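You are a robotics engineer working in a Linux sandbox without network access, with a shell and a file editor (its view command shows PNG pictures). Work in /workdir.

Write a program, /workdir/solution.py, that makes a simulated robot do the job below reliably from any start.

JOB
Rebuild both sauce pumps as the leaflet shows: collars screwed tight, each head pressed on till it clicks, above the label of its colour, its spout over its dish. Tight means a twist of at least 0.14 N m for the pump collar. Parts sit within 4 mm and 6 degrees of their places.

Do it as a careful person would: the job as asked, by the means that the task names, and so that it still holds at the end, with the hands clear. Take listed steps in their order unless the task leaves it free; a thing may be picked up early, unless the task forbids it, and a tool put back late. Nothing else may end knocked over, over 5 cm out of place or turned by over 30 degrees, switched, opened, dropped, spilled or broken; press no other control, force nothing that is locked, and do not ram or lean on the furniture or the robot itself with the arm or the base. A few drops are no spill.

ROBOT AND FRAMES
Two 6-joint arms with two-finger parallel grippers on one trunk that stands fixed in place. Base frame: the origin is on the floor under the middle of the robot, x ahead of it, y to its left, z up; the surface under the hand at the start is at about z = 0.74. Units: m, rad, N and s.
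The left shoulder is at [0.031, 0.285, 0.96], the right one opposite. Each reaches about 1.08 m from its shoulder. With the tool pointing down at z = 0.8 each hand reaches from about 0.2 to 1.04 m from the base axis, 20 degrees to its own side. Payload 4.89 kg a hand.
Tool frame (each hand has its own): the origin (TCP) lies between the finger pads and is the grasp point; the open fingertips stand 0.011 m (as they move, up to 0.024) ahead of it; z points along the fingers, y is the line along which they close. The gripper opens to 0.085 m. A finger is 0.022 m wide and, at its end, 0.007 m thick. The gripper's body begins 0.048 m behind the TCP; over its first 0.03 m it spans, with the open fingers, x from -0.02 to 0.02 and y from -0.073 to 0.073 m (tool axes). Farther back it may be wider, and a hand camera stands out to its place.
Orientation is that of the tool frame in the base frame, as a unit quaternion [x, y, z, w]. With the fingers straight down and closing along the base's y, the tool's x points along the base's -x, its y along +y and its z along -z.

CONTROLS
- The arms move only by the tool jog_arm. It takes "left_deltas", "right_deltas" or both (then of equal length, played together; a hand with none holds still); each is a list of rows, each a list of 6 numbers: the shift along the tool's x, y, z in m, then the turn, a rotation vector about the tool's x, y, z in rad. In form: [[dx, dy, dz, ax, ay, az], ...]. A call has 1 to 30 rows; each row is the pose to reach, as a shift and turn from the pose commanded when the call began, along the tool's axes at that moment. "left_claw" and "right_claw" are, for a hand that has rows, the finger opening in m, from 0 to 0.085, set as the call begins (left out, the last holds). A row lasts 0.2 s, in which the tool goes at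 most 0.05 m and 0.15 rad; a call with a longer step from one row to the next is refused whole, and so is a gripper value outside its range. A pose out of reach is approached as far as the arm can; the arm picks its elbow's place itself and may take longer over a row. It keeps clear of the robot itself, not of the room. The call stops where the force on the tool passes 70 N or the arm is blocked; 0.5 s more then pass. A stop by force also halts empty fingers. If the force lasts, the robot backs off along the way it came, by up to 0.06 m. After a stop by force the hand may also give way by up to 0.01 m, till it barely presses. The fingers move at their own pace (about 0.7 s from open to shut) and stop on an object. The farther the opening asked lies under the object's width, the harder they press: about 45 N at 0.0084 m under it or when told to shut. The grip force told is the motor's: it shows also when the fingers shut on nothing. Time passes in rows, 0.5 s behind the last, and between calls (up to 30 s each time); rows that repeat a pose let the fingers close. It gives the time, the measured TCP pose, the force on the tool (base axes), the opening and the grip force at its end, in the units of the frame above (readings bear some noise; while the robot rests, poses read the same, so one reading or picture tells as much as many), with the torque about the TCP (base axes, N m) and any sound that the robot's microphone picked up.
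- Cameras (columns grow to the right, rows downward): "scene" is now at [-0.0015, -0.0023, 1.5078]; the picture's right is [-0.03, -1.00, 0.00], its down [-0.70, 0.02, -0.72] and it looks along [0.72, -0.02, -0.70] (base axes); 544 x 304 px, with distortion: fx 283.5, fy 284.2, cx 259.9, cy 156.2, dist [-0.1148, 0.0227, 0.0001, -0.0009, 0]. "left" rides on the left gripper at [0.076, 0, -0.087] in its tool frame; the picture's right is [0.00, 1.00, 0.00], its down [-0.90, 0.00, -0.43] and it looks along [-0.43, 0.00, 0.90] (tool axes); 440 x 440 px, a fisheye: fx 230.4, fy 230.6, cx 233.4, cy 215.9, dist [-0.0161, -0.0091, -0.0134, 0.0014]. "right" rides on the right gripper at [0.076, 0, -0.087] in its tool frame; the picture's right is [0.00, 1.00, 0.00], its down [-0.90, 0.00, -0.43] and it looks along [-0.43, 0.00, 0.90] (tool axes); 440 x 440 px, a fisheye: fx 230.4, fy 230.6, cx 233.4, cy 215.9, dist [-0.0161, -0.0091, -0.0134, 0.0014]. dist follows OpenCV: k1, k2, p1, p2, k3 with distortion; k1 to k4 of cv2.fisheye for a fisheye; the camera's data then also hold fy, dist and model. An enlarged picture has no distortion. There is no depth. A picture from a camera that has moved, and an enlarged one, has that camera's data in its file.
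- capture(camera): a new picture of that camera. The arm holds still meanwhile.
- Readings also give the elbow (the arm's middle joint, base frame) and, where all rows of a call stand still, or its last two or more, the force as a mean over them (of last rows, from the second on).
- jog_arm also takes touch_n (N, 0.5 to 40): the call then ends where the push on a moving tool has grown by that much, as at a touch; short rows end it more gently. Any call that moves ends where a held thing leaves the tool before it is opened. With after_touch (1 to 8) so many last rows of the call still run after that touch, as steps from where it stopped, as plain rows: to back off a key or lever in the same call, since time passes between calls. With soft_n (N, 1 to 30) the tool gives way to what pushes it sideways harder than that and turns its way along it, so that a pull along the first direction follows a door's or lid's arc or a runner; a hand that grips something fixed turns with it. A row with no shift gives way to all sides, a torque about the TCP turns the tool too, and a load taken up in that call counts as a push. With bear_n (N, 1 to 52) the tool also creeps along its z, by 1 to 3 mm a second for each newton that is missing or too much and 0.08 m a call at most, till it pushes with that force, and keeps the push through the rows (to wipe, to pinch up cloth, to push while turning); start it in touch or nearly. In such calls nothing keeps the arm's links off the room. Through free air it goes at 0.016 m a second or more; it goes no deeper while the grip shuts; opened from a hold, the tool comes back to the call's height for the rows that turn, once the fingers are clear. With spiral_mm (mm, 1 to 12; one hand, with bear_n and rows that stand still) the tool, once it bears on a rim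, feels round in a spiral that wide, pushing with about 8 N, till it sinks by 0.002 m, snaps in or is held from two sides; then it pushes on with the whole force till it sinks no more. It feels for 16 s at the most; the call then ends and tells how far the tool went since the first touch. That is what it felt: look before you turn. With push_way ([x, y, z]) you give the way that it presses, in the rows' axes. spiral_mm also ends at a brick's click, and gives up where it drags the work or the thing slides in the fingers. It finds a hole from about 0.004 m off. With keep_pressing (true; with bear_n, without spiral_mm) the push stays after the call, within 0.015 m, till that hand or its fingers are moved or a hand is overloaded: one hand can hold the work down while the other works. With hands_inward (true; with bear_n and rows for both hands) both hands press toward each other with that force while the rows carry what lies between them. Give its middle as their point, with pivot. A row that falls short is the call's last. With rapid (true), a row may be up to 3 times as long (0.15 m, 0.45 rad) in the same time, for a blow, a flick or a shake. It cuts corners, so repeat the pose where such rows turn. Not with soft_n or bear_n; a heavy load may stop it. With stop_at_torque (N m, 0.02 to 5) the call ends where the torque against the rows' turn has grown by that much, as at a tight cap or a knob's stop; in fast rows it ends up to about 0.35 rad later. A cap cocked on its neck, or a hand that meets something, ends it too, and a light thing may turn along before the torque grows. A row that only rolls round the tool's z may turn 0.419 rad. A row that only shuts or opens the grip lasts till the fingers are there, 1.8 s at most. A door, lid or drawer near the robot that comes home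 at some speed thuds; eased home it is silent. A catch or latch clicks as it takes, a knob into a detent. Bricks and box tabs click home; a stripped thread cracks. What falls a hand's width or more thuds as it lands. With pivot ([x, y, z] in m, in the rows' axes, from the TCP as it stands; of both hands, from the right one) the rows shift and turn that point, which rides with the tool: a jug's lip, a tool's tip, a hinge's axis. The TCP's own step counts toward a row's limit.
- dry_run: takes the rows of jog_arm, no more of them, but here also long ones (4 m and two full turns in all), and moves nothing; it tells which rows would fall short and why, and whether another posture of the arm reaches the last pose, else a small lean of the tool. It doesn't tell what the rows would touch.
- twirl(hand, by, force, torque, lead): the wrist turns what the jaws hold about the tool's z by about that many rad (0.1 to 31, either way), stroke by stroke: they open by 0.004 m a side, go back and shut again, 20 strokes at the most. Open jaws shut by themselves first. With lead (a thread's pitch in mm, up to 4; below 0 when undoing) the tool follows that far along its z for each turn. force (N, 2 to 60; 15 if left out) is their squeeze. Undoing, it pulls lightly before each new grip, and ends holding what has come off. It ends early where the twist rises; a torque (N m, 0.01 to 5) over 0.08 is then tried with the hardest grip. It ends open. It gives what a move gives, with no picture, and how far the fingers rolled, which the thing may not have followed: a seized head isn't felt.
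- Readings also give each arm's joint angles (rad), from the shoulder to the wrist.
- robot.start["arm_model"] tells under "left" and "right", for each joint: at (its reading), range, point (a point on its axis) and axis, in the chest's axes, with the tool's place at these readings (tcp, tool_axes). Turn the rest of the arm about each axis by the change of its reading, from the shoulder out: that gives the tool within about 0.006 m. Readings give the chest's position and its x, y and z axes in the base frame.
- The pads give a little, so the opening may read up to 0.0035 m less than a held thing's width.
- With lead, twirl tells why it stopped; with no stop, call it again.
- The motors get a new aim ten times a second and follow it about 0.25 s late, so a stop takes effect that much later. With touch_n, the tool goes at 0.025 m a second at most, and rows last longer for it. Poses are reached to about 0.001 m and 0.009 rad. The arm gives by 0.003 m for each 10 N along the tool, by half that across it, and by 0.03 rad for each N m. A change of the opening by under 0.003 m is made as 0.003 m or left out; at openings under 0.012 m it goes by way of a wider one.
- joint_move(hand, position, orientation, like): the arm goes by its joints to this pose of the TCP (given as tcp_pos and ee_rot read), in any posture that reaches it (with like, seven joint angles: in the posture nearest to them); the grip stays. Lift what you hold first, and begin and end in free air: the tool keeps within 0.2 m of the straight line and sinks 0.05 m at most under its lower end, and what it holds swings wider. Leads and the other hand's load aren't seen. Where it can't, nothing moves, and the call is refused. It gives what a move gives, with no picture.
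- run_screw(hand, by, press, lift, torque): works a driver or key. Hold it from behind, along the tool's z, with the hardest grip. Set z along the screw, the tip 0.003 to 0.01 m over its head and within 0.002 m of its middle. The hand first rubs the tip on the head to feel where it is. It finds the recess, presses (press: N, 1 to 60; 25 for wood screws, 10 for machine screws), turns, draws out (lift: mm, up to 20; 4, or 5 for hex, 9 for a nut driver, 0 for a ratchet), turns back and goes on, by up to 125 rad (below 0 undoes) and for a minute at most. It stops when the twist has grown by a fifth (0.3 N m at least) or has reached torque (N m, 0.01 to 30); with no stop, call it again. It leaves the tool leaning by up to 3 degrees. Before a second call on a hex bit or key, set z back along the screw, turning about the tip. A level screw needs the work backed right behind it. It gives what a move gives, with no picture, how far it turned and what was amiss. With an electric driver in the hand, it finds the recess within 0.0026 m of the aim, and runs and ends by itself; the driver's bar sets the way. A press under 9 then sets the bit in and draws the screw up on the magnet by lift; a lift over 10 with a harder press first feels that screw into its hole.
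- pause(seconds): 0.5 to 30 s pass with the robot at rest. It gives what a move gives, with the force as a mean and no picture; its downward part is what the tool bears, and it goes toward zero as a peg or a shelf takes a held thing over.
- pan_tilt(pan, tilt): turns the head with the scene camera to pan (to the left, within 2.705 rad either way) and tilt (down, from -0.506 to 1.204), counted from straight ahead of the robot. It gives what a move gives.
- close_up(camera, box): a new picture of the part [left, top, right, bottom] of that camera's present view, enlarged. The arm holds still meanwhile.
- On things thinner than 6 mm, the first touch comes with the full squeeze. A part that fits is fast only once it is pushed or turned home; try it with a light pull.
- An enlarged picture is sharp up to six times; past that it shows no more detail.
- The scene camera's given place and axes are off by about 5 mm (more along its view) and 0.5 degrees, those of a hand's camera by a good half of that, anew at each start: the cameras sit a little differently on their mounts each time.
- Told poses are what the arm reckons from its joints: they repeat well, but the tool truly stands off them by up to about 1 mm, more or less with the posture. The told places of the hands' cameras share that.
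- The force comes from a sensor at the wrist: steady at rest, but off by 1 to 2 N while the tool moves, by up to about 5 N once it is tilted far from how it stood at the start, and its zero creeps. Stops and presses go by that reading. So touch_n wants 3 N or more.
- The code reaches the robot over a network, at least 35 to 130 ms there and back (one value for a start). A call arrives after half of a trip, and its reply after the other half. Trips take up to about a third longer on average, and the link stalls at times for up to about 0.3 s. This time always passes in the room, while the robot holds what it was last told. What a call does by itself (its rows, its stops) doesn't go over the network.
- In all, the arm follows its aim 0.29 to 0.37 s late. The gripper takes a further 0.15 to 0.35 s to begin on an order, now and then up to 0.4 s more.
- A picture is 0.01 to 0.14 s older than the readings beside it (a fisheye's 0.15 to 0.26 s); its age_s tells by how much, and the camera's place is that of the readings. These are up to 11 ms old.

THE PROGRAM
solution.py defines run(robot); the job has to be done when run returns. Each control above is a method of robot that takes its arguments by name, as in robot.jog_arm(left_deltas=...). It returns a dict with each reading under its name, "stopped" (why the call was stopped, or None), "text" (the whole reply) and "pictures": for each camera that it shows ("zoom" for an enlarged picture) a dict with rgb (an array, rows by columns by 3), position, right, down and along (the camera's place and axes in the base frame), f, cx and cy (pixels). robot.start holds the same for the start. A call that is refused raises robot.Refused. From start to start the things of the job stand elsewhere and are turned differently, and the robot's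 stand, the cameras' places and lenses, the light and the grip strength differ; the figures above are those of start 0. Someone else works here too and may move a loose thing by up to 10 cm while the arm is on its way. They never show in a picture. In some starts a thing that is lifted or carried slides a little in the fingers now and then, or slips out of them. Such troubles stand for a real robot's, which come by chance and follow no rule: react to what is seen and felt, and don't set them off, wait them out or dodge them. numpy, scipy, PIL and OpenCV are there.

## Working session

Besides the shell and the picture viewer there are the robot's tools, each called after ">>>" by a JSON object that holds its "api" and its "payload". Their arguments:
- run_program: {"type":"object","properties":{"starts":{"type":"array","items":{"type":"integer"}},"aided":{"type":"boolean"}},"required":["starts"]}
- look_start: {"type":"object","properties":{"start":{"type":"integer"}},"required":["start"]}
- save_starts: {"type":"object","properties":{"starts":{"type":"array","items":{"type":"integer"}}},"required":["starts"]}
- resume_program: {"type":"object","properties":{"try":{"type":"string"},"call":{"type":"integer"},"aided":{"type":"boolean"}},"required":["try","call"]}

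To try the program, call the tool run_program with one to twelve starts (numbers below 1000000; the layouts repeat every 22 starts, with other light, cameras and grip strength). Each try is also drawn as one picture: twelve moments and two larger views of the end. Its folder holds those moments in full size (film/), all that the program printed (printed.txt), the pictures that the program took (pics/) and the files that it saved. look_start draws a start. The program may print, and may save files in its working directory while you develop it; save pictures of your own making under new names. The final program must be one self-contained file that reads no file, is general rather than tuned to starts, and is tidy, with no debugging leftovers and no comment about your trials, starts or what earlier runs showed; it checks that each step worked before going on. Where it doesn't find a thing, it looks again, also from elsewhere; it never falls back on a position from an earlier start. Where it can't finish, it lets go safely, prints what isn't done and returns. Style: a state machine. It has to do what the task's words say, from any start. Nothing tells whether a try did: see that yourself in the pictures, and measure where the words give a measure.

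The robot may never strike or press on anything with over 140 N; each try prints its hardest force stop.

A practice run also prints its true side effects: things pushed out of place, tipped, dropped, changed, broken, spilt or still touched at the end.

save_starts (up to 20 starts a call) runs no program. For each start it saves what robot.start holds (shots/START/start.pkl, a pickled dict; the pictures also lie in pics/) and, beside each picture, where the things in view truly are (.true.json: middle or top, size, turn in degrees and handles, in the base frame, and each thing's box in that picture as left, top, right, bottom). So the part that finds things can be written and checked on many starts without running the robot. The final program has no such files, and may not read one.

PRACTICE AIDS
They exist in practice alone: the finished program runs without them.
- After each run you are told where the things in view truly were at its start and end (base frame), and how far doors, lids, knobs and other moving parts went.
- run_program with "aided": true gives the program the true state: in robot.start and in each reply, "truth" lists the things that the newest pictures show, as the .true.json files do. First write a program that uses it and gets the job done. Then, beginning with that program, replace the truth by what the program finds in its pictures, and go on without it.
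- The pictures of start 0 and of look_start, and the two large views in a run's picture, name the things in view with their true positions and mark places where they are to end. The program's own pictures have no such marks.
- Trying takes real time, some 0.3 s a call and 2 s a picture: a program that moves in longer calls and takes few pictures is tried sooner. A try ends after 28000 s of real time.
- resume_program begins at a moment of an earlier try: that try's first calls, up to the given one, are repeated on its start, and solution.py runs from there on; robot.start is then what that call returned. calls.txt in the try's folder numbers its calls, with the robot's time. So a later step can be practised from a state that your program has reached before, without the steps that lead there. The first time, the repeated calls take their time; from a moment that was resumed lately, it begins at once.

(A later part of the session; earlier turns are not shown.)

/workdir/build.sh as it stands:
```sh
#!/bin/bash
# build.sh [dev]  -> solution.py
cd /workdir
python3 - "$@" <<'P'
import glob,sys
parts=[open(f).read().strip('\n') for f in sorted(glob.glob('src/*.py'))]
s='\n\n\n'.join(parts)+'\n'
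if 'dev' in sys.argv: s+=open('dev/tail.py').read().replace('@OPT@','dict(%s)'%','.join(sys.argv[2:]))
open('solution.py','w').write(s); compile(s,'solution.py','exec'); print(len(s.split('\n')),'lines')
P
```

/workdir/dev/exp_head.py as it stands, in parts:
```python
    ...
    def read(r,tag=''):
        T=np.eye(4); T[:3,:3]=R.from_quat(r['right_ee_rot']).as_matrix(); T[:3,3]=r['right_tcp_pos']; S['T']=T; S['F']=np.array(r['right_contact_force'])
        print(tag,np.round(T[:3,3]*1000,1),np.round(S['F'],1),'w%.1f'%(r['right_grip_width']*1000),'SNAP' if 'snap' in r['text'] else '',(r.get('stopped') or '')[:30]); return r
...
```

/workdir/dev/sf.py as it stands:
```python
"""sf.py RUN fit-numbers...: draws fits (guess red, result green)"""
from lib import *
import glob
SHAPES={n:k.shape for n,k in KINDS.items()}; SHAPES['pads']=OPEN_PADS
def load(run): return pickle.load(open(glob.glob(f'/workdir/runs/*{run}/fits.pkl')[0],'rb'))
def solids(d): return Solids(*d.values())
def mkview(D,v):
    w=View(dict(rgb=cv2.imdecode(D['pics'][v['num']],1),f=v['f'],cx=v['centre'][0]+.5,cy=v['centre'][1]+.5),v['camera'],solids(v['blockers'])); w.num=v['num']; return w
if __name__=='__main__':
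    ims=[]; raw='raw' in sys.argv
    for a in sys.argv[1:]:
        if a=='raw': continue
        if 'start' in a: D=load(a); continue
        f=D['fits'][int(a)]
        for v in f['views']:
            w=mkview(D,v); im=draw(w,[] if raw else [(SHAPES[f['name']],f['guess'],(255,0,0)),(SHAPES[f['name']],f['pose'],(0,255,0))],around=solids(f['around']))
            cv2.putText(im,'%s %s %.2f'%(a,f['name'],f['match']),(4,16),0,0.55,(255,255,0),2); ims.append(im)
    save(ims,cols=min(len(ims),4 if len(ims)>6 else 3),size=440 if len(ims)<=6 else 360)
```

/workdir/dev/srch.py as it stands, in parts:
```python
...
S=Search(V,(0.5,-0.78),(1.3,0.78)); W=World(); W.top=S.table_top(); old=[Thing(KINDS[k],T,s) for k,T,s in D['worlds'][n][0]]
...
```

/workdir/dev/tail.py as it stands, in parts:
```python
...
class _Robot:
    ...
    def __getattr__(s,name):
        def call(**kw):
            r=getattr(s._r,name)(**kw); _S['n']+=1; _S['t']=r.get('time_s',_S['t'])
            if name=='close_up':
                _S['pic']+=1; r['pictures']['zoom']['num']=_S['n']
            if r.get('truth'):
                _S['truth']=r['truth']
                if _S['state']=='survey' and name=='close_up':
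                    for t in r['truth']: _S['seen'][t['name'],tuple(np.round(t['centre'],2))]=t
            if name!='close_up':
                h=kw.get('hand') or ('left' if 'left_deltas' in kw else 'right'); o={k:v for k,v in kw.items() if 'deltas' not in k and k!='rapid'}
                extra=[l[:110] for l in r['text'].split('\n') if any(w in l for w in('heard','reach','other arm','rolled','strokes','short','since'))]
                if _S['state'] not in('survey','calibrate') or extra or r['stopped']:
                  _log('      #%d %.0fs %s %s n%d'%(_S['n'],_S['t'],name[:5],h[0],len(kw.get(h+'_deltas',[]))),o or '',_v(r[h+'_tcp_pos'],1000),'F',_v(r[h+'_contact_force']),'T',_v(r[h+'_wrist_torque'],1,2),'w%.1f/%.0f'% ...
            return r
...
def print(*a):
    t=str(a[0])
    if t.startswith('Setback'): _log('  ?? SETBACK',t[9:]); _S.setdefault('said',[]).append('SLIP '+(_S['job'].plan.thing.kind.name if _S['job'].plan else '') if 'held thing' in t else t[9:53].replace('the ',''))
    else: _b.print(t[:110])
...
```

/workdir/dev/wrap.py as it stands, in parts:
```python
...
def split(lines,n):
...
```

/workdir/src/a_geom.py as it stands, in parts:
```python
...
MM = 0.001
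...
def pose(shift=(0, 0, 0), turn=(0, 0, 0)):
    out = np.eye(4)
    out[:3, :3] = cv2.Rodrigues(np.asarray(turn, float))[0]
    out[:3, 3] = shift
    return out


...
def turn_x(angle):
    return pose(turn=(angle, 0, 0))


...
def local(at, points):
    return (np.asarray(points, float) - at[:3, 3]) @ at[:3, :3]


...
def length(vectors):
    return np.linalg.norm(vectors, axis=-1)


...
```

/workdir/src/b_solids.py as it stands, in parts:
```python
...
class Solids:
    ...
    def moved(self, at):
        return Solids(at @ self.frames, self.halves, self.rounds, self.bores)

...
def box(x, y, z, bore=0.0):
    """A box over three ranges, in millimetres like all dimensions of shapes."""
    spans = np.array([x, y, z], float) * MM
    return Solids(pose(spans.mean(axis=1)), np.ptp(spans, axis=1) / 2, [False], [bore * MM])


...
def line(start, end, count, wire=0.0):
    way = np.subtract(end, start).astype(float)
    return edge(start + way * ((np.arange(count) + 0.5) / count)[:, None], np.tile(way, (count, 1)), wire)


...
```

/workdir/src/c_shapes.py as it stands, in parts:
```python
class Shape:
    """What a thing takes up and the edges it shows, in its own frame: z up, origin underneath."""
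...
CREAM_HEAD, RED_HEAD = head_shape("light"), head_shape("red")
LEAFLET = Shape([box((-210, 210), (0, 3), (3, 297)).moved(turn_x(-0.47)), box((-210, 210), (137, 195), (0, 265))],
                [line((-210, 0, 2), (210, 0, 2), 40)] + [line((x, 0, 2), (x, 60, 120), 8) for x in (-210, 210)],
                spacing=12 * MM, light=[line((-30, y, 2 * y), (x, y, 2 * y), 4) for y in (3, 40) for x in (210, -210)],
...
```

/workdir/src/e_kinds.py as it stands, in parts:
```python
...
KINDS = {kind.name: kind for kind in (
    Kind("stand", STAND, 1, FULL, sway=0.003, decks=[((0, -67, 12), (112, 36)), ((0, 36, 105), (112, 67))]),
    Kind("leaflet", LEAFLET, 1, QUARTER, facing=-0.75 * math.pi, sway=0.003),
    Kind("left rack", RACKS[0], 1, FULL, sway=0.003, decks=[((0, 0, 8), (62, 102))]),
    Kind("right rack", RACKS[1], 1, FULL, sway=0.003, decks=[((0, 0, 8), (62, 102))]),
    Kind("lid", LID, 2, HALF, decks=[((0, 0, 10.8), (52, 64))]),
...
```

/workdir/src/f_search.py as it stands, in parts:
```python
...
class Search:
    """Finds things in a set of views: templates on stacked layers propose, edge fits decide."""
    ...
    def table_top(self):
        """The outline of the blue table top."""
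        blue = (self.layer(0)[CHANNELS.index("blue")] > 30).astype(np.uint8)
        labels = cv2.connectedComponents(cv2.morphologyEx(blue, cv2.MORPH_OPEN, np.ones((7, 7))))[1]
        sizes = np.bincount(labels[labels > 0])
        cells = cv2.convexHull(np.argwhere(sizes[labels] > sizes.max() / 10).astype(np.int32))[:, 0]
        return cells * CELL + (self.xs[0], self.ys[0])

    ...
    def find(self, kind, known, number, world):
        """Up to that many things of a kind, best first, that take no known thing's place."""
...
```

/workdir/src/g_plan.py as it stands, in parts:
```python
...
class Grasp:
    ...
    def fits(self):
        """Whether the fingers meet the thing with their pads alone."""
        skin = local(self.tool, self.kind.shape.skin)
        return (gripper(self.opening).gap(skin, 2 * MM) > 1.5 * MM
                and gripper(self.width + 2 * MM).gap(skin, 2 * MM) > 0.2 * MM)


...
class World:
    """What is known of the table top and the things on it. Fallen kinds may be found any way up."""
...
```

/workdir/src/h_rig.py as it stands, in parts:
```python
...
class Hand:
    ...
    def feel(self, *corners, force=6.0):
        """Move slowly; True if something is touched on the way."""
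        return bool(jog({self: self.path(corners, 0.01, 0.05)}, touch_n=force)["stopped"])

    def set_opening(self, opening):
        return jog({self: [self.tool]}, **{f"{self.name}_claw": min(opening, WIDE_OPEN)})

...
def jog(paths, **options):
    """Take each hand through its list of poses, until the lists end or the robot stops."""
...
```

```bash
cd /workdir && sed -n 128,185p runs/039_start115/log.txt | cut -c1-200; grep -h -c "force on the tool passed" runs/*/log.txt | sort | uniq -c;  grep "force on the tool passed" runs/*/log.txt | cut -c1-170 | tail -20
```

```text
      #178 295s jog_a r n1 {'right_claw': 0.052000000000000005} [634.3 -124.9 793.0] F [0.3 -0.2 1.0] T [0.03 0.04 0.01] w52.4/0  
      #179 296s jog_a r n4  [634.5 -124.7 843.0] F [0.4 -0.6 -0.1] T [0.08 0.05 -0.01] w52.4/0  
INSPECT 296s (real 277) 
    fit51 red head [180] m0.49 n109 d [0.8 -0.1 -0.5] [0.0 -1.2 -0.6] at [635.7 -124.9 -1.2] 
    fit52 red head [180] m0.51 n109 d [-3.7 -0.7 -0.8] [0.6 -0.9 -6.6] at [635.4 -124.5 -1.1] 
    fit53 red head [180] m0.50 n109 d [4.9 1.3 -0.3] [0.0 -0.9 5.8] at [635.3 -124.9 -1.0] 
CHOOSE 296s (real 278) 
APPROACH 296s (real 279) dish right pitch -10 at [761 -218 740] -> dish of the right pump [733 -12 752] cost 0.67
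      #181 301s jog_a r n14  [761.7 -223.1 816.6] F [0.5 0.7 0.0] T [-0.10 0.08 0.03] w52.4/0  
      #182 302s jog_a r n1 {'right_claw': 0.064} [761.8 -224.2 816.9] F [0.4 0.7 0.2] T [-0.10 0.06 0.04] w64.2/0  
    fit54 dish [183] m0.66 n113 d [-0.4 0.2 -0.1] [-0.2 0.2 0.0] at [760.3 -218.0 -0.0] 
    fit55 dish [183] m0.66 n113 d [-0.4 0.2 -0.1] [-0.2 0.2 0.0] at [760.3 -218.0 -0.0] 
    fit56 dish [183] m0.51 n48 d [0.0 -1.3 2.4] [-0.0 0.1 -0.0] at [760.7 -219.6 19.5] 
      #184 304s jog_a r n7  [752.3 -209.0 891.8] F [0.3 -0.2 0.4] T [0.02 0.04 0.00] w64.2/0  
    fit57 dish [183, 185] m0.68 n227 d [-0.3 0.2 -0.1] [-0.1 0.1 -0.0] at [760.3 -218.0 0.0] 
    fit58 dish [183, 185] m0.68 n227 d [-0.3 0.2 -0.1] [-0.2 0.2 -0.0] at [760.3 -218.0 0.1] 
    fit59 dish [183, 185] m0.38 n99 d [-0.1 -0.3 1.2] [0.1 0.1 -0.0] at [760.6 -218.6 18.3] 
      #186 306s jog_a r n7  [761.8 -222.9 815.5] F [0.8 0.8 0.7] T [-0.14 0.11 0.04] w64.2/0  
GRIP 306s (real 285) 
      #187 310s jog_a r n8 {'touch_n': 6.0} [759.1 -215.3 767.4] F [0.3 0.3 0.9] T [-0.07 0.04 0.02] w64.2/0  
      #188 312s jog_a r n1 {'right_claw': 0.042} [759.2 -215.3 767.7] F [0.2 0.5 0.8] T [-0.08 0.04 0.02] w49.8/41  
      #189 313s jog_a r n3  [759.3 -215.2 802.6] F [0.3 0.8 0.1] T [-0.12 0.05 0.02] w49.8/40  
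CARRY 313s (real 289) 
      #190 320s jog_a r n23  [795.4 18.1 923.6] F [0.0 -0.8 0.2] T [0.10 -0.01 0.01] w49.8/41  
    fit60 stand [191] m0.47 n145 d [-0.2 -0.2 -0.1] [0.0 0.0 -0.0] at [803.3 38.5 -0.1] 
    fit61 dish [192] m0.55 n111 d [-0.0 -0.0 0.1] [0.1 0.0 -0.0] at [793.0 18.1 156.4] 
    fit62 dish [192] m0.58 n111 d [0.0 -0.0 0.0] [0.1 0.2 -0.0] at [792.9 18.1 156.5] 
    fit63 dish [192] m0.57 n111 d [0.1 -0.0 0.0] [0.1 0.2 -0.0] at [792.9 18.1 156.5] 
    fit64 dish [192] m0.15 n115 d [-3.3 0.1 3.6] [-0.0 3.8 0.0] at [794.9 18.1 139.0] 
AIM 320s (real 298) 
      #193 322s jog_a r n4  [734.7 -12.3 884.4] F [0.2 -0.2 0.8] T [0.04 0.05 0.00] w49.8/41  
    fit65 dish [194] m0.55 n111 d [-0.1 -0.0 0.2] [0.1 0.1 -0.0] at [731.8 -12.6 117.0] 
    fit66 dish [194] m0.52 n111 d [-0.0 -0.0 0.1] [0.1 0.2 -0.0] at [731.7 -12.6 117.1] 
    fit67 dish [194] m0.54 n111 d [-0.0 -0.0 0.2] [0.1 0.2 -0.0] at [731.8 -12.6 117.1] 
    fit68 dish [194] m0.23 n115 d [-3.7 0.1 4.5] [-0.1 3.6 0.0] at [734.3 -12.6 98.7] 
    fit69 stand [191, 194] m0.42 n171 d [-0.3 -0.1 0.0] [-0.0 0.0 -0.1] at [803.3 38.7 0.1] 
INSERT 322s (real 300) 
      #195 328s jog_a r n14 {'touch_n': 6.0} [735.1 -11.8 780.0] F [-4.1 -1.0 3.8] T [0.02 0.05 0.00] w49.8/41 stopped in row 14 (right hand): the force on the tool passed 
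RELEASE 328s (real 305) 
      #196 330s jog_a r n1 {'right_claw': 0.064} [735.8 -12.1 779.3] F [0.3 -0.7 0.4] T [0.11 0.05 0.02] w63.8/0  
      #197 331s jog_a r n4  [727.4 -10.9 828.7] F [-0.1 -0.3 0.3] T [0.04 -0.01 -0.01] w63.8/0  
INSPECT 331s (real 307) 
    fit70 dish [198] m0.67 n110 d [0.6 -0.4 -0.6] [-0.1 -0.1 0.0] at [732.8 -12.0 12.0] 
CHOOSE 331s (real 308) 
APPROACH 331s (real 308) lid left pitch 0 at [860 280 740] -> lid of the left pump [844 92 838] cost 0.09
      #199 336s jog_a r n19  [448.1 -619.7 1119.5] F [-0.1 0.1 0.3] T [-0.02 -0.01 -0.02] w63.8/0  
      #200 340s jog_a l n16  [859.9 279.4 823.7] F [0.1 0.4 -0.4] T [-0.08 0.04 0.00] w31.5/0  
      #201 341s jog_a l n1 {'left_claw': 0.06} [859.8 279.5 823.7] F [0.1 0.4 -0.2] T [-0.07 0.03 0.00] w60.8/0  
    fit71 lid [202] m0.61 n126 d [-0.8 0.2 0.1] [0.4 -0.2 0.1] at [859.6 279.7 -0.0] 
GRIP 341s (real 313) 
      #203 344s jog_a l n8 {'touch_n': 6.0} [859.4 279.8 774.4] F [0.6 0.4 0.0] T [-0.06 0.07 0.01] w60.8/0  
      #204 346s jog_a l n1 {'left_claw': 0.038} [859.3 279.7 774.5] F [-0.4 -0.1 -0.1] T [-0.01 -0.08 0.00] w47.9/40  
      #205 347s jog_a l n3  [859.8 279.9 809.1] F [0.4 0.2 -2.1] T [-0.04 0.06 0.00] w47.9/40  
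CARRY 347s (real 318) 
      #206 357s jog_a l n30  [786.1 71.1 920.3] F [0.2 0.5 -1.7] T [-0.08 0.04 0.01] w47.9/40  
      #207 358s jog_a l n5  [783.8 61.4 931.2] F [0.7 0.3 -2.4] T [-0.04 0.10 0.01] w47.9/40  
    fit72 stand [208] m0.55 n98 d [1.3 0.4 0.1] [-0.0 -0.0 0.1] at [803.7 37.1 0.2] 
    fit73 lid [209] m0.49 n103 d [0.4 0.1 0.2] [-0.1 -0.1 -0.1] at [784.0 62.1 156.8] 
    117 0
      2 1
      1 2
      1 3
runs/017_start30/log.txt:      #164 234s jog_a l n14 {'touch_n': 6.0} [722.9 -5.7 777.8] F [0.6 -0.6 0.3] T [0.07 0.09 -0.01] w51.1 stopped in row 14 (left hand): the for
runs/018_start29/log.txt:      #846 1574s jog_a r n26  [873.2 -316.2 836.7] F [-3.1 1.0 23.9] T [-0.62 0.31 -0.04] w28.4 stopped in row 8 (right hand): the force on the t
runs/018_start29/log.txt:  !! TROUBLE Trouble('the right arm was stopped: stopped in row 8 (right hand): the force on the tool passed its limit at 72 N (the readings are 
runs/018_start29/log.txt:  ?? SETBACK the right arm was stopped: stopped in row 8 (right hand): the force on the tool passed its limit at 72 N (the readings are from afte
runs/024_start76/log.txt:      #455 1061s twirl l n0 {'hand': 'left', 'by': 18.0, 'force': 15.0, 'torque': 0.22, 'lead': 3.0} [760.3 50.7 912.8] F [-0.1 0.4 0.2] T [-0.01
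runs/024_start76/log.txt:      #574 1660s twirl l n0 {'hand': 'left', 'by': 18.0, 'force': 15.0, 'torque': 0.22, 'lead': 3.0} [762.1 50.9 900.2] F [-0.3 -0.1 -0.3] T [0.0
runs/039_start115/log.txt:      #195 328s jog_a r n14 {'touch_n': 6.0} [735.1 -11.8 780.0] F [-4.1 -1.0 3.8] T [0.02 0.05 0.00] w49.8/41 stopped in row 14 (right hand): t
```

```bash
cd /workdir && cd dev && OMP_NUM_THREADS=1 python3 - <<'E'
from sf import *
D=load('039_start115')
for things,top in D['worlds']:
    print('; '.join('%s %s %.2f'%(n,np.round(T[:2,3]*1000).astype(int),s) for n,T,s in things)); print()
E
sed -n 75,222p ../src/f_search.py
```

```text
stand [830  36] 0.52; leaflet [999 154] 0.54; left rack [792 404] 0.44; right rack [ 791 -304] 0.45; lid [1019 -243] 0.64; lid [860 280] 0.62; red head [ 761 -257] 0.54; barrel [ 770 -129] 0.54; barrel [947 419] 0.49; cream head [646 431] 0.63; dish [637 124] 0.55; dish [ 761 -218] 0.50; collar [743 233] 0.68; collar [647  -7] 0.61; piston [ 624 -228] 0.50; piston [821 488] 0.45; spring [689 295] 0.45; spring [ 842 -247] 0.40; ball [ 929 -382] 0.51; ball [982 520] 0.48

stand [861  89] 0.45; leaflet [750  46] 0.29; left rack [793 404] 0.49; right rack [ 792 -303] 0.45; lid [1019 -243] 0.69; lid [861 280] 0.56; red head [ 761 -255] 0.57; barrel [949 420] 0.58; cream head [647 432] 0.64; dish [ 760 -217] 0.56; dish [636 125] 0.54; collar [646  -7] 0.63; collar [742 233] 0.58; piston [ 624 -227] 0.49; piston [821 488] 0.47; spring [690 296] 0.47; spring [ 842 -246] 0.42; ball [ 929 -381] 0.53; ball [981 519] 0.48; barrel [ 703 -245] 0.34

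stand [860  89] 0.57; leaflet [999 144] 0.36; left rack [792 404] 0.50; right rack [ 791 -304] 0.49; lid [860 280] 0.70; lid [1019 -243] 0.67; red head [ 760 -257] 0.58; barrel [948 421] 0.59; barrel [ 770 -130] 0.56; cream head [646 431] 0.65; dish [637 125] 0.51; dish [ 761 -218] 0.51; collar [647  -7] 0.67; collar [743 233] 0.65; piston [821 488] 0.56; piston [ 624 -229] 0.54; spring [690 295] 0.50; spring [ 841 -247] 0.39; ball [ 931 -384] 0.56; ball [981 522] 0.50

stand [804  38] 0.55; leaflet [999 144] 0.72; left rack [792 404] 0.50; right rack [ 791 -304] 0.48; lid [860 280] 0.71; lid [1020 -243] 0.71; red head [ 761 -257] 0.53; barrel [948 421] 0.60; barrel [ 770 -129] 0.55; cream head [647 432] 0.67; dish [638 124] 0.55; dish [ 761 -218] 0.48; collar [744 233] 0.70; collar [647  -7] 0.61; piston [ 624 -228] 0.53; piston [821 488] 0.53; spring [690 296] 0.52; spring [ 842 -247] 0.45; ball [ 932 -384] 0.56; ball [982 521] 0.47

                columns, j = overhead.cells(1, self.ys, level * LAYER)
                shown = ~self.shadow(overhead.eye, TABLE + level * LAYER)[rows, columns]
                total[rows, columns] += overhead.values[i][:, j] * shown[..., None]
                count[rows, columns] += overhead.valid[i][:, j] * shown
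            mean = (total / (count[..., None] + np.float32(0.2))).astype(np.int8)
            self.layers[level] = np.moveaxis(mean, 2, 0).copy()
        return self.layers[level]

    def shadow(self, eye, height):
        """The cells at a height that the stand hides from an eye."""
        return self.footprint([np.vstack([roof, eye + (roof - eye) * (eye[2] - height) / (eye[2] - roof[0, 2])])
                               for roof in self.roofs if roof[0, 2] > height + 2 * LAYER], 0.0)

    def marks(self, shape, rest):
        """Points of a resting shape that show from above: colour marks, then level edges with their bearings."""
        above = View({"rgb": np.zeros((440, 440, 3)), "f": 2000, "cx": 220, "cy": 220}, lift(3.0) @ POINTING_DOWN)
        points, tangents, _ = above.outline(shape, rest, NOTHING)
        level = np.abs(tangents[:, 2]) < 0.4
        stride = 1 + level.sum() // 90
        coloured = [(point, CHANNELS.index(name))
                    for name, points in shape.colours.items() for point in place(rest, points)]
        return coloured, points[level][::stride], np.arctan2(tangents[level, 1], tangents[level, 0])[::stride]

    def footprint(self, clouds, margin):
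        """The cells that lie under any of the clouds of points, grown or shrunk by a margin."""
        mask = np.zeros((len(self.xs), len(self.ys)), np.uint8)
        for cloud in clouds:
            cells = (cloud[:, 1::-1] - (self.ys[0], self.xs[0])) / CELL
            cv2.fillConvexPoly(mask, cv2.convexHull(cells.astype(np.int32)), 1)
        return (cv2.dilate if margin > 0 else cv2.erode)(mask, np.ones((1 + 2 * round(abs(margin) / CELL),) * 2)) > 0

    def propose(self, kind, rest, period, allowed, number):
        """The best few poses for one way of resting, with their merits."""
        coloured, points, bearings = self.marks(kind.shape, rest)
        anchor, anchor_channel = coloured[0]
        stride = 2 if kind.radius > 0.075 else 1
        likely = allowed & (self.layer(round(anchor[2] / LAYER))[anchor_channel] > (-30 if period else -101))
        cells = np.argwhere(likely[::stride, ::stride]) * stride
        angles = np.linspace(0, period, max(1, round(period * kind.radius / (1.5 * CELL * stride))), endpoint=False)
        marks = [(point, np.full(len(angles), channel), 0.3 / len(coloured)) for point, channel in coloured]
        marks += [(point, np.rint((bearing + angles) / (math.pi / 4)).astype(int) % 4, 0.7 / len(points))
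                  for point, bearing in zip(points, bearings)]
        shares = 1 + len(cells) * len(angles) // 500000
        sifted = [self.sift(cells[share::shares], angles, anchor, marks, 4000 // shares) for share in range(shares)]
        i, j, k, merit = map(np.concatenate, zip(*sifted))
        found = []
        while len(found) < number and len(merit):
            best = merit.argmax()
            at = pose((self.xs[i[best]], self.ys[j[best]], 0)) @ turn_z(angles[k[best]]) @ pose((*-anchor[:2], TABLE))
            found.append(Thing(kind, at @ rest, float(merit[best])))
            keep = ((np.hypot(i - i[best], j - j[best]) > 5 * stride)
                    | (np.abs(wrap(angles[k] - angles[k[best]], max(period, QUARTER))) > 0.5))
            i, j, k, merit = i[keep], j[keep], k[keep], merit[keep]
        return found

    def sift(self, cells, angles, anchor, marks, enough):
        """Try the marks one by one on all cells and angles, and drop the worse candidates on the way."""
        i, j = np.repeat(cells.T, len(angles), axis=1)
        k, merit = np.tile(np.arange(len(angles)), len(cells)), np.zeros(len(i), np.float32)
        for done, index in enumerate(np.random.default_rng(0).permutation(len(marks)), 1):
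            point, channels, weight = marks[index]
            offset = np.rint(np.exp(1j * angles) * complex(*(point - anchor)[:2]) / CELL)
            rows = np.clip(i + offset.real.astype(int)[k], 0, len(self.xs) - 1)
            columns = np.clip(j + offset.imag.astype(int)[k], 0, len(self.ys) - 1)
            merit += self.layer(round(point[2] / LAYER))[channels[k], rows, columns] * np.float32(weight / 100)
            if done % 8 == 0 and len(merit) > enough:
                keep = np.argpartition(-merit, len(merit) // 4)[:len(merit) // 4]
                i, j, k, merit = i[keep], j[keep], k[keep], merit[keep]
        return i, j, k, merit

    def table_top(self):
        """The outline of the blue table top."""
        blue = (self.layer(0)[CHANNELS.index("blue")] > 30).astype(np.uint8)
        labels = cv2.connectedComponents(cv2.morphologyEx(blue, cv2.MORPH_OPEN, np.ones((7, 7))))[1]
        sizes = np.bincount(labels[labels > 0])
        cells = cv2.convexHull(np.argwhere(sizes[labels] > sizes.max() / 10).astype(np.int32))[:, 0]
        return cells * CELL + (self.xs[0], self.ys[0])

    def proposals(self, kind, rest, period, known, number, world):
        """Likely poses for one way of resting: on the table or a rack, and for a fallen kind on or over any deck."""
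        fallen, overhang = kind in world.fallen, 5 * MM if is_upright(rest) else -5 * MM
        reach = self.footprint([world.top], 0.025 if is_upright(rest) else -6 * MM)
        reach &= (self.xs < (2.0 if kind.radius > 0.1 else FARTHEST))[:, None]
        large = [thing.skin() for thing in known if thing.kind.radius > 0.075 and "rack" not in thing.kind.name]
        free = reach & ~self.footprint(large, -0.008)
        racks = [deck for thing in known if "rack" in thing.kind.name for deck in thing.decks()]

        def on_level(height, allowed, decks):
            return [thing for thing in self.propose(kind, lift(height) @ rest, period, allowed, 20)
                    if inset(world.top, thing.centre()) > -overhang and fits_in(thing, known, 0.35 if fallen else 0.08)
                    and (share_on(thing, decks) > 0.05 if decks else share_on(thing, racks) < 0.7)][:2 + number]

        low = on_level(0.0, free, []) + on_level(8 * MM, free & self.footprint(racks, 0.04), racks)
        high = [thing for other in known if fallen for deck in other.decks() for rise in (0.0, 10 * MM)
                for thing in on_level(deck[:, 2].mean() - TABLE + rise, self.footprint([deck], 0.03), [deck])[:1]]
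        return low + sorted(high, key=lambda thing: -thing.score)[:4]

    def confirm(self, proposal, known, world):
        """The proposed thing after a fit to the views. A hint has no merit of its own, and may sit in a seat."""
        fallen = proposal.kind in world.fallen
        views = [view for view in self.views if view.covers(proposal.skin()[::7]).mean() > 0.3]
        fit = locate(proposal, views, known, 3 * MM, fallen=fallen)
        score = fit.score if proposal.score is None else (fit.score + proposal.score) / 2
        thing = Thing(proposal.kind, fit.pose, score + world.trust(proposal))
        return [thing] if proposal.score is None or fits_in(thing, known, 0.3 if fallen else 0.08) else []

    def find(self, kind, known, number, world):
        """Up to that many things of a kind, best first, that take no known thing's place."""
        fallen, roofs = kind in world.fallen, [thing.decks()[-1] for thing in known if thing.kind.name == "stand"]
        if len(roofs) != len(self.roofs):
            self.layers, self.roofs = {}, roofs
        hints = [Thing(kind, at, None) for at in world.hints(kind)] if fallen else []
        candidates, found = [thing for hint in hints for thing in self.confirm(hint, known, world)], []
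        for rest, period in (rest for rest in kind.rests if fallen or not is_upside_down(rest[0])):
            for proposal in self.proposals(kind, rest, period, known, number, world):
                candidates += self.confirm(proposal, known, world)
            found = []
            for thing in sorted(candidates, key=lambda thing: -thing.score):
                if len(found) < number and fits_in(thing, found, 0.08):
                    found.append(thing)
            if len(found) == number and found[-1].score > SURE and not fallen:
                break
        return found

    def complete(self, known, world):
        """The known things and all others that show. Faint parts come last, so that they take no clear one's place."""
        known = list(known)
        for least, kind in itertools.product((FAIR, FAINT), KINDS.values()):
            number = kind.number - sum(thing.kind is kind for thing in known)
            found = self.find(kind, known, number, world) if number else []
            known += [thing for thing in found if thing.score > (FAINT if kind.radius > 0.1 else least)]
        return known


def inset(outline, point):
    """How far a point lies inside an outline, seen from above."""
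    return cv2.pointPolygonTest(outline[:, :2].astype(np.float32), (float(point[0]), float(point[1])), True)


def share_on(thing, decks):
    """How much of a thing's foot is over one of the decks."""
    skin = thing.skin()
    foot = skin[skin[:, 2] < skin[:, 2].min() + 2 * MM]
    foot = foot[::1 + len(foot) // 40]
    return max((np.mean([inset(deck, point) > -2 * MM for point in foot]) for deck in decks), default=0.0)


def fits_in(thing, others, share):
```

```bash
cd /workdir/dev && cat > leafstat.py <<'E'
from sf import *
n=0; first=0
for p in sorted(glob.glob('/workdir/runs/*/fits.pkl')):
    if p.split('/')[3]<'022': continue
    D=pickle.load(open(p,'rb')); W=D.get('worlds') or []
    L=[next(((T,s) for k,T,s in th if k=='leaflet'),None) for th,_ in W]
    St=[next(((T,s) for k,T,s in th if k=='stand'),None) for th,_ in W]
    if not L: continue
    n+=len(L); first+=1
    best=max((l for l in L if l),key=lambda l:l[1],default=None)
    bad=[i for i,l in enumerate(L) if not l or length(local(best[0],l[0][:3,3])*(0.3,1,0))>.012]
    if bad or min(l[1] for l in L)<.36: print(p.split('/')[3],'bad',bad,' '.join('none' if not l else '%s%.2f'%(np.round(l[0][:2,3]*1000).astype(int) if i in bad or l is best else '',l[1]) for i,l in enumerate(L)), 'stand',np.round(St[0][0][:2,3]*1000))
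print(n,first)
E
OMP_NUM_THREADS=1 python3 leafstat.py; cat sv.py | head -40; grep -h "force on the tool passed" ../runs/024_start76/log.txt | cut -c100-300
```

```text
022_start60 bad [] 0.32 [1105  -48]0.48 0.47 stand [917. -84.]
022_start63 bad [] 0.33 [1075    5]0.77 0.48 stand [886. -23.]
023_start72 bad [1, 2] 0.74 [797 116]0.29 [796 115]0.36 0.47 0.66 0.46 0.75 [1045  -49]0.75 0.47 stand [844.  39.]
024_start80 bad [] 0.35 [1072  -43]0.76 stand [ 901. -142.]
024_start81 bad [] 0.36 0.70 0.45 [1065   29]0.78 stand [867.   6.]
024_start82 bad [] 0.32 0.42 0.45 0.47 [1105  -44]0.49 stand [917. -83.]
025_start85 bad [] 0.33 [1075    4]0.79 0.48 stand [886. -23.]
028_start21 bad [13, 14] 0.34 0.76 0.48 0.81 0.81 0.49 0.80 [1056  147]0.83 0.49 0.71 0.82 0.49 0.82 [1053   96]0.60 [1052   96]0.63 stand [903. 139.]
028_start43 bad [] 0.29 [1054  147]0.72 0.45 0.66 0.59 stand [903. 140.]
028_start65 bad [] 0.32 0.48 0.44 0.70 [1055  148]0.77 stand [903. 140.]
031_start109 bad [] 0.32 0.77 0.47 [1055  147]0.80 0.75 stand [903. 139.]
031_start131 bad [0] [792 117]0.34 0.33 0.43 0.73 [1054  148]0.77 0.45 stand [902. 140.]
031_start87 bad [] 0.34 [1056  156]0.76 0.48 0.75 stand [903. 140.]
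033_start131 bad [0, 1, 2] [793 112]0.24 [791  97]0.26 [802 166]0.25 0.57 0.78 0.48 0.77 0.77 0.46 0.76 0.76 0.44 [1056  147]0.80 0.54 0.43 stand [903. 140.]
033_start87 bad [0, 14] [794 112]0.25 0.33 0.44 0.77 0.77 0.49 0.77 0.79 0.47 0.79 0.80 0.48 [1055  147]0.81 0.63 [1051   97]0.60 0.74 stand [903. 140.]
039_start115 bad [1] 0.54 [750  46]0.29 0.36 [999 144]0.72 stand [830.  36.]
329 54
"""sv.py RUN survey-number x y [RUN n x y ...]: the survey views round a point"""
from sf import *
a=sys.argv[1:]; ims=[]
while a:
    D=load(a[0]); p=np.array([float(a[2]),float(a[3]),0.755]); V=[mkview(D,v) for v in D['surveys'][int(a[1])]]; a=a[4:]
    V=sorted([v for v in V if v.covers(p[None],30)[0]],key=lambda v:length(v.eye-p))[:2]
    for v in V:
        im=np.clip(np.exp(v.image)-12,0,255).astype(np.uint8); ims.append(cv2.resize(cv2.getRectSubPix(im,(200,200),tuple(map(float,v.project(p)))),(400,400),interpolation=cv2.INTER_CUBIC))
save(ims,cols=min(4,len(ims)),size=330)
} [760.3 50.7 912.8] F [-0.1 0.4 0.2] T [-0.01 0.00 0.01] w41.1/46 the force on the tool passed its limit at 70 N (the readings ['fingers rolled: 12.566', 'strokes: 5']
} [762.1 50.9 900.2] F [-0.3 -0.1 -0.3] T [0.04 0.00 0.03] w40.7/45 the force on the tool passed its limit at 70 N (the readings ['fingers rolled: 9.425', 'strokes: 5']
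```

```bash
cd /workdir && python3 - <<'E'
p='src/c_shapes.py'; s=open(p).read()
a='''LEAFLET = Shape([box((-210, 210), (0, 3), (3, 297)).moved(turn_x(-0.47)), box((-210, 210), (137, 195), (0, 265))],
'''
b='''LEAFLET = Shape([box((-210, 210), (0, 3), (3, 297)).moved(turn_x(-0.47)), box((-210, 210), (137, 195), (0, 265)),
                 box((-210, 210), (10, 137), (0, 12))],
'''
assert a in s; open(p,'w').write(s.replace(a,b))
E
cat src/b_solids.py | sed -n 1,100p; cat > dev/leafre.py <<'E'
from sf import *
for a in sys.argv[1:]:
    run,k=a.split(':'); D=load(run); V=[mkview(D,v) for v in D['surveys'][int(k)]]
    w=World(); S=Search(V,(0.5,-0.78),(1.3,0.78)); w.top=S.table_top()
    st=S.find(KINDS['stand'],[],1,w); L=S.find(KINDS['leaflet'],st,1,w)
    old=[(T,s) for n,T,s in D['worlds'][int(k)][0] if n=='leaflet']
    print(a,'stand',np.round(st[0].pose[:2,3]*1000),'leaflet',[(np.round(l.pose[:2,3]*1000),round(l.score,2)) for l in L],'was',[(np.round(T[:2,3]*1000),round(s,2)) for T,s in old],flush=True)
E
cd dev; (OMP_NUM_THREADS=1 python3 leafre.py 023_start72:1 023_start72:2 031_start131:0 033_start131:0 033_start131:1 033_start131:2 033_start87:0 039_start115:1 > /tmp/c1.txt & OMP_NUM_THREADS=1 python3 leafre.py 028_start43:0 028_start65:0 022_start60:0 022_start63:0 024_start80:0 024_start81:0 031_start87:0 039_start115:2 028_start21:13 > /tmp/c2.txt; wait); cat /tmp/c1.txt /tmp/c2.txt
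```

```text
# ---------------------------------------------------------------------------------------------
# Solids and shapes
# ---------------------------------------------------------------------------------------------

class Solids:
    """Boxes and cylinders, each with an optional bore along its own z."""

    def __init__(self, frames, halves, rounds, bores):
        self.frames = np.asarray(frames, float).reshape(-1, 4, 4)
        self.halves = np.asarray(halves, float).reshape(-1, 3)
        self.rounds = np.asarray(rounds, bool)
        self.bores = np.asarray(bores, float)

    def __add__(self, other):
        return Solids(*(np.concatenate(pair) for pair in zip(vars(self).values(), vars(other).values())))

    def moved(self, at):
        return Solids(at @ self.frames, self.halves, self.rounds, self.bores)

    def grown(self, margin):
        return Solids(self.frames, np.maximum(self.halves + margin, 0), self.rounds,
                      np.where(self.bores > 0, self.bores - margin, 0))

    def _inside(self, points):
        return (points[None] - self.frames[:, None, :3, 3]) @ self.frames[:, :3, :3]

    def distance(self, points):
        """Signed distance of each point from the nearest solid, with the bores taken as filled."""
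        inside = self._inside(points)
        over = np.abs(inside) - self.halves[:, None]
        over[self.rounds, :, 0] = length(inside[self.rounds, :, :2]) - self.halves[self.rounds, :1]
        over[self.rounds, :, 1] = -1.0
        return (length(np.maximum(over, 0)) + np.minimum(over.max(axis=2), 0)).min(axis=0, initial=1.0)

    def gap(self, points, limit):
        """The least distance from the points, or the limit if none comes nearer."""
        centre = self.frames[:, :3, 3]
        extent = (np.abs(self.frames[:, :3, :3]) * self.halves[:, None]).sum(axis=2) + limit
        for axis in (2, 1, 0):
            values = points[:, axis]
            points = points[(values > (centre - extent)[:, axis].min()) & (values < (centre + extent)[:, axis].max())]
        near = (np.abs(points - centre[:, None]) < extent[:, None]).all(axis=2)
        which = near.any(axis=1)
        close = Solids(self.frames[which], self.halves[which], self.rounds[which], self.bores[which])
        return close.distance(points[near.any(axis=0)]).min(initial=limit)

    def bottom(self):
        """Height of the lowest point."""
        sag = np.abs(self.frames[:, 2, :3]) * self.halves
        across = np.where(self.rounds, np.hypot(sag[:, 0], sag[:, 1]), sag[:, 0] + sag[:, 1])
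        return (self.frames[:, 2, 3] - across - sag[:, 2]).min()

    def hide(self, eye, points):
        """Which of the points cannot be seen from the eye."""
        start = self._inside(points)
        way = self._inside(eye[None]) - start + 1e-9
        half = self.halves[:, None]
        ends = np.stack([(-half - start) / way, (half - start) / way])
        enter, leave = ends.min(axis=0).max(axis=2), ends.max(axis=0).min(axis=2)
        rate = (way[..., :2] ** 2).sum(axis=2)
        middle = -(start[..., :2] * way[..., :2]).sum(axis=2) / rate
        miss = (start[..., :2] ** 2).sum(axis=2) / rate - middle ** 2
        outer = np.where(self.rounds[:, None], np.sqrt(np.maximum(half[..., 0] ** 2 / rate - miss, 0)), np.inf)
        inner = np.sqrt(np.maximum(self.bores[:, None] ** 2 / rate - miss, 0))
        enter = np.maximum(np.maximum(enter, middle - outer), 0)
        leave = np.minimum(np.minimum(leave, middle + outer), 1)
        return ((enter < leave) & ((enter < middle - inner) | (leave > middle + inner))).any(axis=0)

    def skin(self, spacing=4 * MM):
        """Points spread over the outer surfaces."""
        out = []
        for at, half, is_round in zip(self.frames, self.halves, self.rounds):
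            axes = [np.linspace(-1, 1, 2 + int(2 * h / spacing)) for h in half]
            grid = np.stack(np.meshgrid(*axes), axis=-1).reshape(-1, 3)
            grid = grid[np.abs(grid).max(axis=1) == 1]
            if is_round:
                grid[:, :2] = unit(grid[:, :2]) * np.abs(grid[:, :2]).max(axis=1, keepdims=True)
            out.append(place(at, grid * half))
        return np.concatenate(out)


NOTHING = Solids([], [], [], [])


def box(x, y, z, bore=0.0):
    """A box over three ranges, in millimetres like all dimensions of shapes."""
    spans = np.array([x, y, z], float) * MM
    return Solids(pose(spans.mean(axis=1)), np.ptp(spans, axis=1) / 2, [False], [bore * MM])


def tube(radius, z, bore=0.0, at=(0, 0)):
    half = np.array([radius, radius, abs(z[1] - z[0]) / 2])
    return Solids(pose(np.array([*at, sum(z) / 2]) * MM), half * MM, [True], [bore * MM])


def bar(start, end, radius):
    way = np.subtract(end, start).astype(float)
    return tube(radius, (0, length(way))).moved(pose(np.multiply(start, MM)) @ between(UP, way))


023_start72:1 stand [903.  51.] leaflet [(array([1047.,  -49.]), 0.56)] was [(array([797., 116.]), np.float64(0.29))]
023_start72:2 stand [902.  51.] leaflet [(array([1045.,  -50.]), 0.57)] was [(array([796., 115.]), 0.36)]
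031_start131:0 stand [902. 140.] leaflet [(array([1055.,  147.]), 0.57)] was [(array([792., 117.]), 0.34)]
033_start131:0 stand [903. 140.] leaflet [(array([1053.,  148.]), 0.56)] was [(array([793., 112.]), 0.24)]
033_start131:1 stand [902. 140.] leaflet [(array([1055.,  149.]), 0.59)] was [(array([791.,  97.]), np.float64(0.26))]
033_start131:2 stand [902. 140.] leaflet [(array([1056.,  146.]), 0.62)] was [(array([802., 166.]), np.float64(0.25))]
033_start87:0 stand [903. 140.] leaflet [(array([1056.,  147.]), 0.61)] was [(array([794., 112.]), 0.25)]
039_start115:1 stand [861.  89.] leaflet [(array([999., 144.]), 0.53)] was [(array([750.,  46.]), np.float64(0.29))]
028_start43:0 stand [903. 140.] leaflet [(array([1055.,  147.]), 0.6)] was [(array([1057.,  157.]), 0.29)]
028_start65:0 stand [903. 140.] leaflet [(array([1055.,  148.]), 0.59)] was [(array([1054.,  148.]), 0.32)]
022_start60:0 stand [917. -84.] leaflet [(array([1105.,  -48.]), 0.63)] was [(array([1105.,  -44.]), 0.32)]
022_start63:0 stand [886. -23.] leaflet [(array([1074.,    7.]), 0.65)] was [(array([1077.,    8.]), 0.33)]
024_start80:0 stand [ 901. -142.] leaflet [(array([1071.,  -44.]), 0.7)] was [(array([1069.,  -44.]), 0.35)]
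024_start81:0 stand [867.   6.] leaflet [(array([1067.,   40.]), 0.59)] was [(array([1065.,   28.]), 0.36)]
031_start87:0 stand [903. 140.] leaflet [(array([1056.,  148.]), 0.61)] was [(array([1052.,  147.]), 0.34)]
039_start115:2 stand [860.  89.] leaflet [(array([998., 145.]), 0.55)] was [(array([999., 144.]), np.float64(0.36))]
028_start21:13 stand [840. 170.] leaflet [(array([1056.,  147.]), 0.77)] was [(array([1053.,   96.]), np.float64(0.6))]
```

```bash
cd /workdir && python3 - <<'E'
p='src/h_rig.py'; s=open(p).read()
a='''        """Move slowly; True if something is touched on the way."""
        return bool(jog({self: self.path(corners, 0.01, 0.05)}, touch_n=force)["stopped"])
'''
b='''        """Move slowly, and slower still over the last stretch; True if something is touched on the way."""
        *path, near, goal, _ = [self.tool, *self.path(corners, 0.01, 0.05)]
        path = [*path, near][1:] + self.arm.line(near, goal, 2 * MM, 0.05) + [goal]
        return bool(jog({self: path}, touch_n=force)["stopped"])
'''
assert a in s; open(p,'w').write(s.replace(a,b))
p='dev/tail.py'; s=open(p).read()
s=s.replace("(r['stopped'] or '')[:60]","(r['stopped'] or '').replace('the force on the tool','F').replace('stopped in ','')[:70]")
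open(p,'w').write(s)
E
cat dev/detall.sh; grep -n "\.feel(" src/*.py
```

```text
(OMP_NUM_THREADS=1 python det.py 0 1 2 3 4 5 6 7 8 9 & OMP_NUM_THREADS=1 python det.py 10 11 12 13 14 15 16 17 18 19; wait) | tail -c 300; echo; python detsum.py
src/i_job.py:356:                hand.feel(stroke.start, stroke.end)
src/i_job.py:411:        if hand.feel(backed(tool), tool) and length(hand.tool[:3, 3] - tool[:3, 3]) > 2 * MM:
src/i_job.py:492:            hand.feel(*corners)
src/i_job.py:525:        if not hand.feel(tool, lift(-0.016) @ tool):
src/i_job.py:628:                hand.feel(lift(TABLE - hand.body().moved(hand.tool).bottom()) @ hand.tool, force=4.0)
```

```bash
cd /workdir && python3 - <<'E'
p='src/h_rig.py'; s=open(p).read()
a=s[s.index("        *path, near, goal, _ ="):s.index("    def set_opening")]
b='''        path = [self.tool, *self.path(corners, 0.01, 0.05)]
        path[-2:-1] = self.arm.line(path[-3], path[-1], 2 * MM, 0.05)
        return bool(jog({self: path[1:]}, touch_n=force)["stopped"])

'''
open(p,'w').write(s.replace(a,b))
E
cd dev && sed -i 's/python det/python3 det/g; s/python detsum/python3 detsum/' detall.sh && time bash detall.sh 2>&1 | tail -30
```

```text
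4; 11 time 15.5 24; 1 time 18.0 24; 2 time 15.0 24; 12 time 16.4 24; 3 time 17.1 24; 13 time 15.9 24; 14 time 14.3 24; 4 time 15.8 24; 15 time 12.8 24; 5 time 14.2 24; 16 time 14.1 24; 6 time 12.9 24; 17 time 14.0 24; 7 time 14.0 24; 18 time 16.0 24; 8 time 16.9 24; 19 time 14.9 24; 9 time 16.7 24; 
stand      n=20 true min 0.45@10 med 0.54 (fit 0.00/0.00 merit 0.00/0.00) dmax 2.7 | next max 0.26@10 (fit 0.00 merit 0.00) med 0.24
leaflet    n=20 true min 0.57@8 med 0.68 (fit 0.00/0.00 merit 0.00/0.00) dmax 0.0 | next max 0.00@0 (fit 0.00 merit 0.00) med 0.00
left rack  n=20 true min 0.41@10 med 0.46 (fit 0.00/0.00 merit 0.00/0.00) dmax 0.0 | next max 0.34@12 (fit 0.00 merit 0.00) med 0.32
right rack n=20 true min 0.38@8 med 0.46 (fit 0.00/0.00 merit 0.00/0.00) dmax 0.0 | next max 0.20@14 (fit 0.00 merit 0.00) med 0.17
lid        n=40 true min 0.56@17 med 0.65 (fit 0.00/0.00 merit 0.00/0.00) dmax 2.6 | next max 0.33@1 (fit 0.00 merit 0.00) med 0.30
red head   n=20 true min 0.50@13 med 0.57 (fit 0.00/0.00 merit 0.00/0.00) dmax 2.1 | next max 0.36@18 (fit 0.00 merit 0.00) med 0.29
barrel     n=40 true min 0.42@12 med 0.54 (fit 0.00/0.00 merit 0.00/0.00) dmax 2.1 | next max 0.37@18 (fit 0.00 merit 0.00) med 0.35
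cream head n=20 true min 0.44@17 med 0.57 (fit 0.00/0.00 merit 0.00/0.00) dmax 5.5 | next max 0.39@17 (fit 0.00 merit 0.00) med 0.35
dish       n=40 true min 0.48@6 med 0.57 (fit 0.00/0.00 merit 0.00/0.00) dmax 2.5 | next max 0.43@14 (fit 0.00 merit 0.00) med 0.40
collar     n=40 true min 0.47@11 med 0.66 (fit 0.00/0.00 merit 0.00/0.00) dmax 1.9 | next max 0.19@9 (fit 0.00 merit 0.00) med 0.12
piston     n=40 true min 0.42@17 med 0.50 (fit 0.00/0.00 merit 0.00/0.00) dmax 3.2 | next max 0.28@19 (fit 0.00 merit 0.00) med 0.22
spring     n=40 true min 0.41@7 med 0.47 (fit 0.00/0.00 merit 0.00/0.00) dmax 2.9 | next max 0.32@4 (fit 0.00 merit 0.00) med 0.25
ball       n=40 true min 0.35@3 med 0.49 (fit 0.00/0.00 merit 0.00/0.00) dmax 5.3 | next max 0.33@5 (fit 0.00 merit 0.00) med 0.23
real	2m35.067s
user	5m1.916s
sys	0m1.028s
```

```bash
cd /workdir && cd dev && (OMP_NUM_THREADS=1 python3 mock.py 0 1 2 3 4 5 6 7 8 9 > /tmp/c1.txt & OMP_NUM_THREADS=1 python3 mock.py 10 11 12 13 14 15 16 17 18 19 > /tmp/c2.txt; wait); cat /tmp/c1.txt /tmp/c2.txt | awk '{n=gsub(/[!~]/,"&"); print $1,$2,$3,"flags",n}' | tr '\n' ';'; cd ..; rm -rf bak/src15; cp -r src bak/src15; ./build.sh dev weak=1
```

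```text
0 OK 56s flags 0;1 OK 51s flags 0;2 OK 76s flags 0;3 OK 48s flags 0;4 OK 42s flags 0;5 OK 42s flags 0;6 OK 38s flags 0;7 OK 42s flags 0;8 OK 39s flags 0;9 OK 65s flags 0;10 OK 61s flags 0;11 OK 44s flags 0;12 OK 60s flags 1;13 OK 88s flags 0;14 OK 53s flags 1;15 OK 58s flags 0;16 OK 56s flags 0;17 OK 36s flags 0;18 OK 45s flags 0;19 OK 54s flags 1;2466 lines
```

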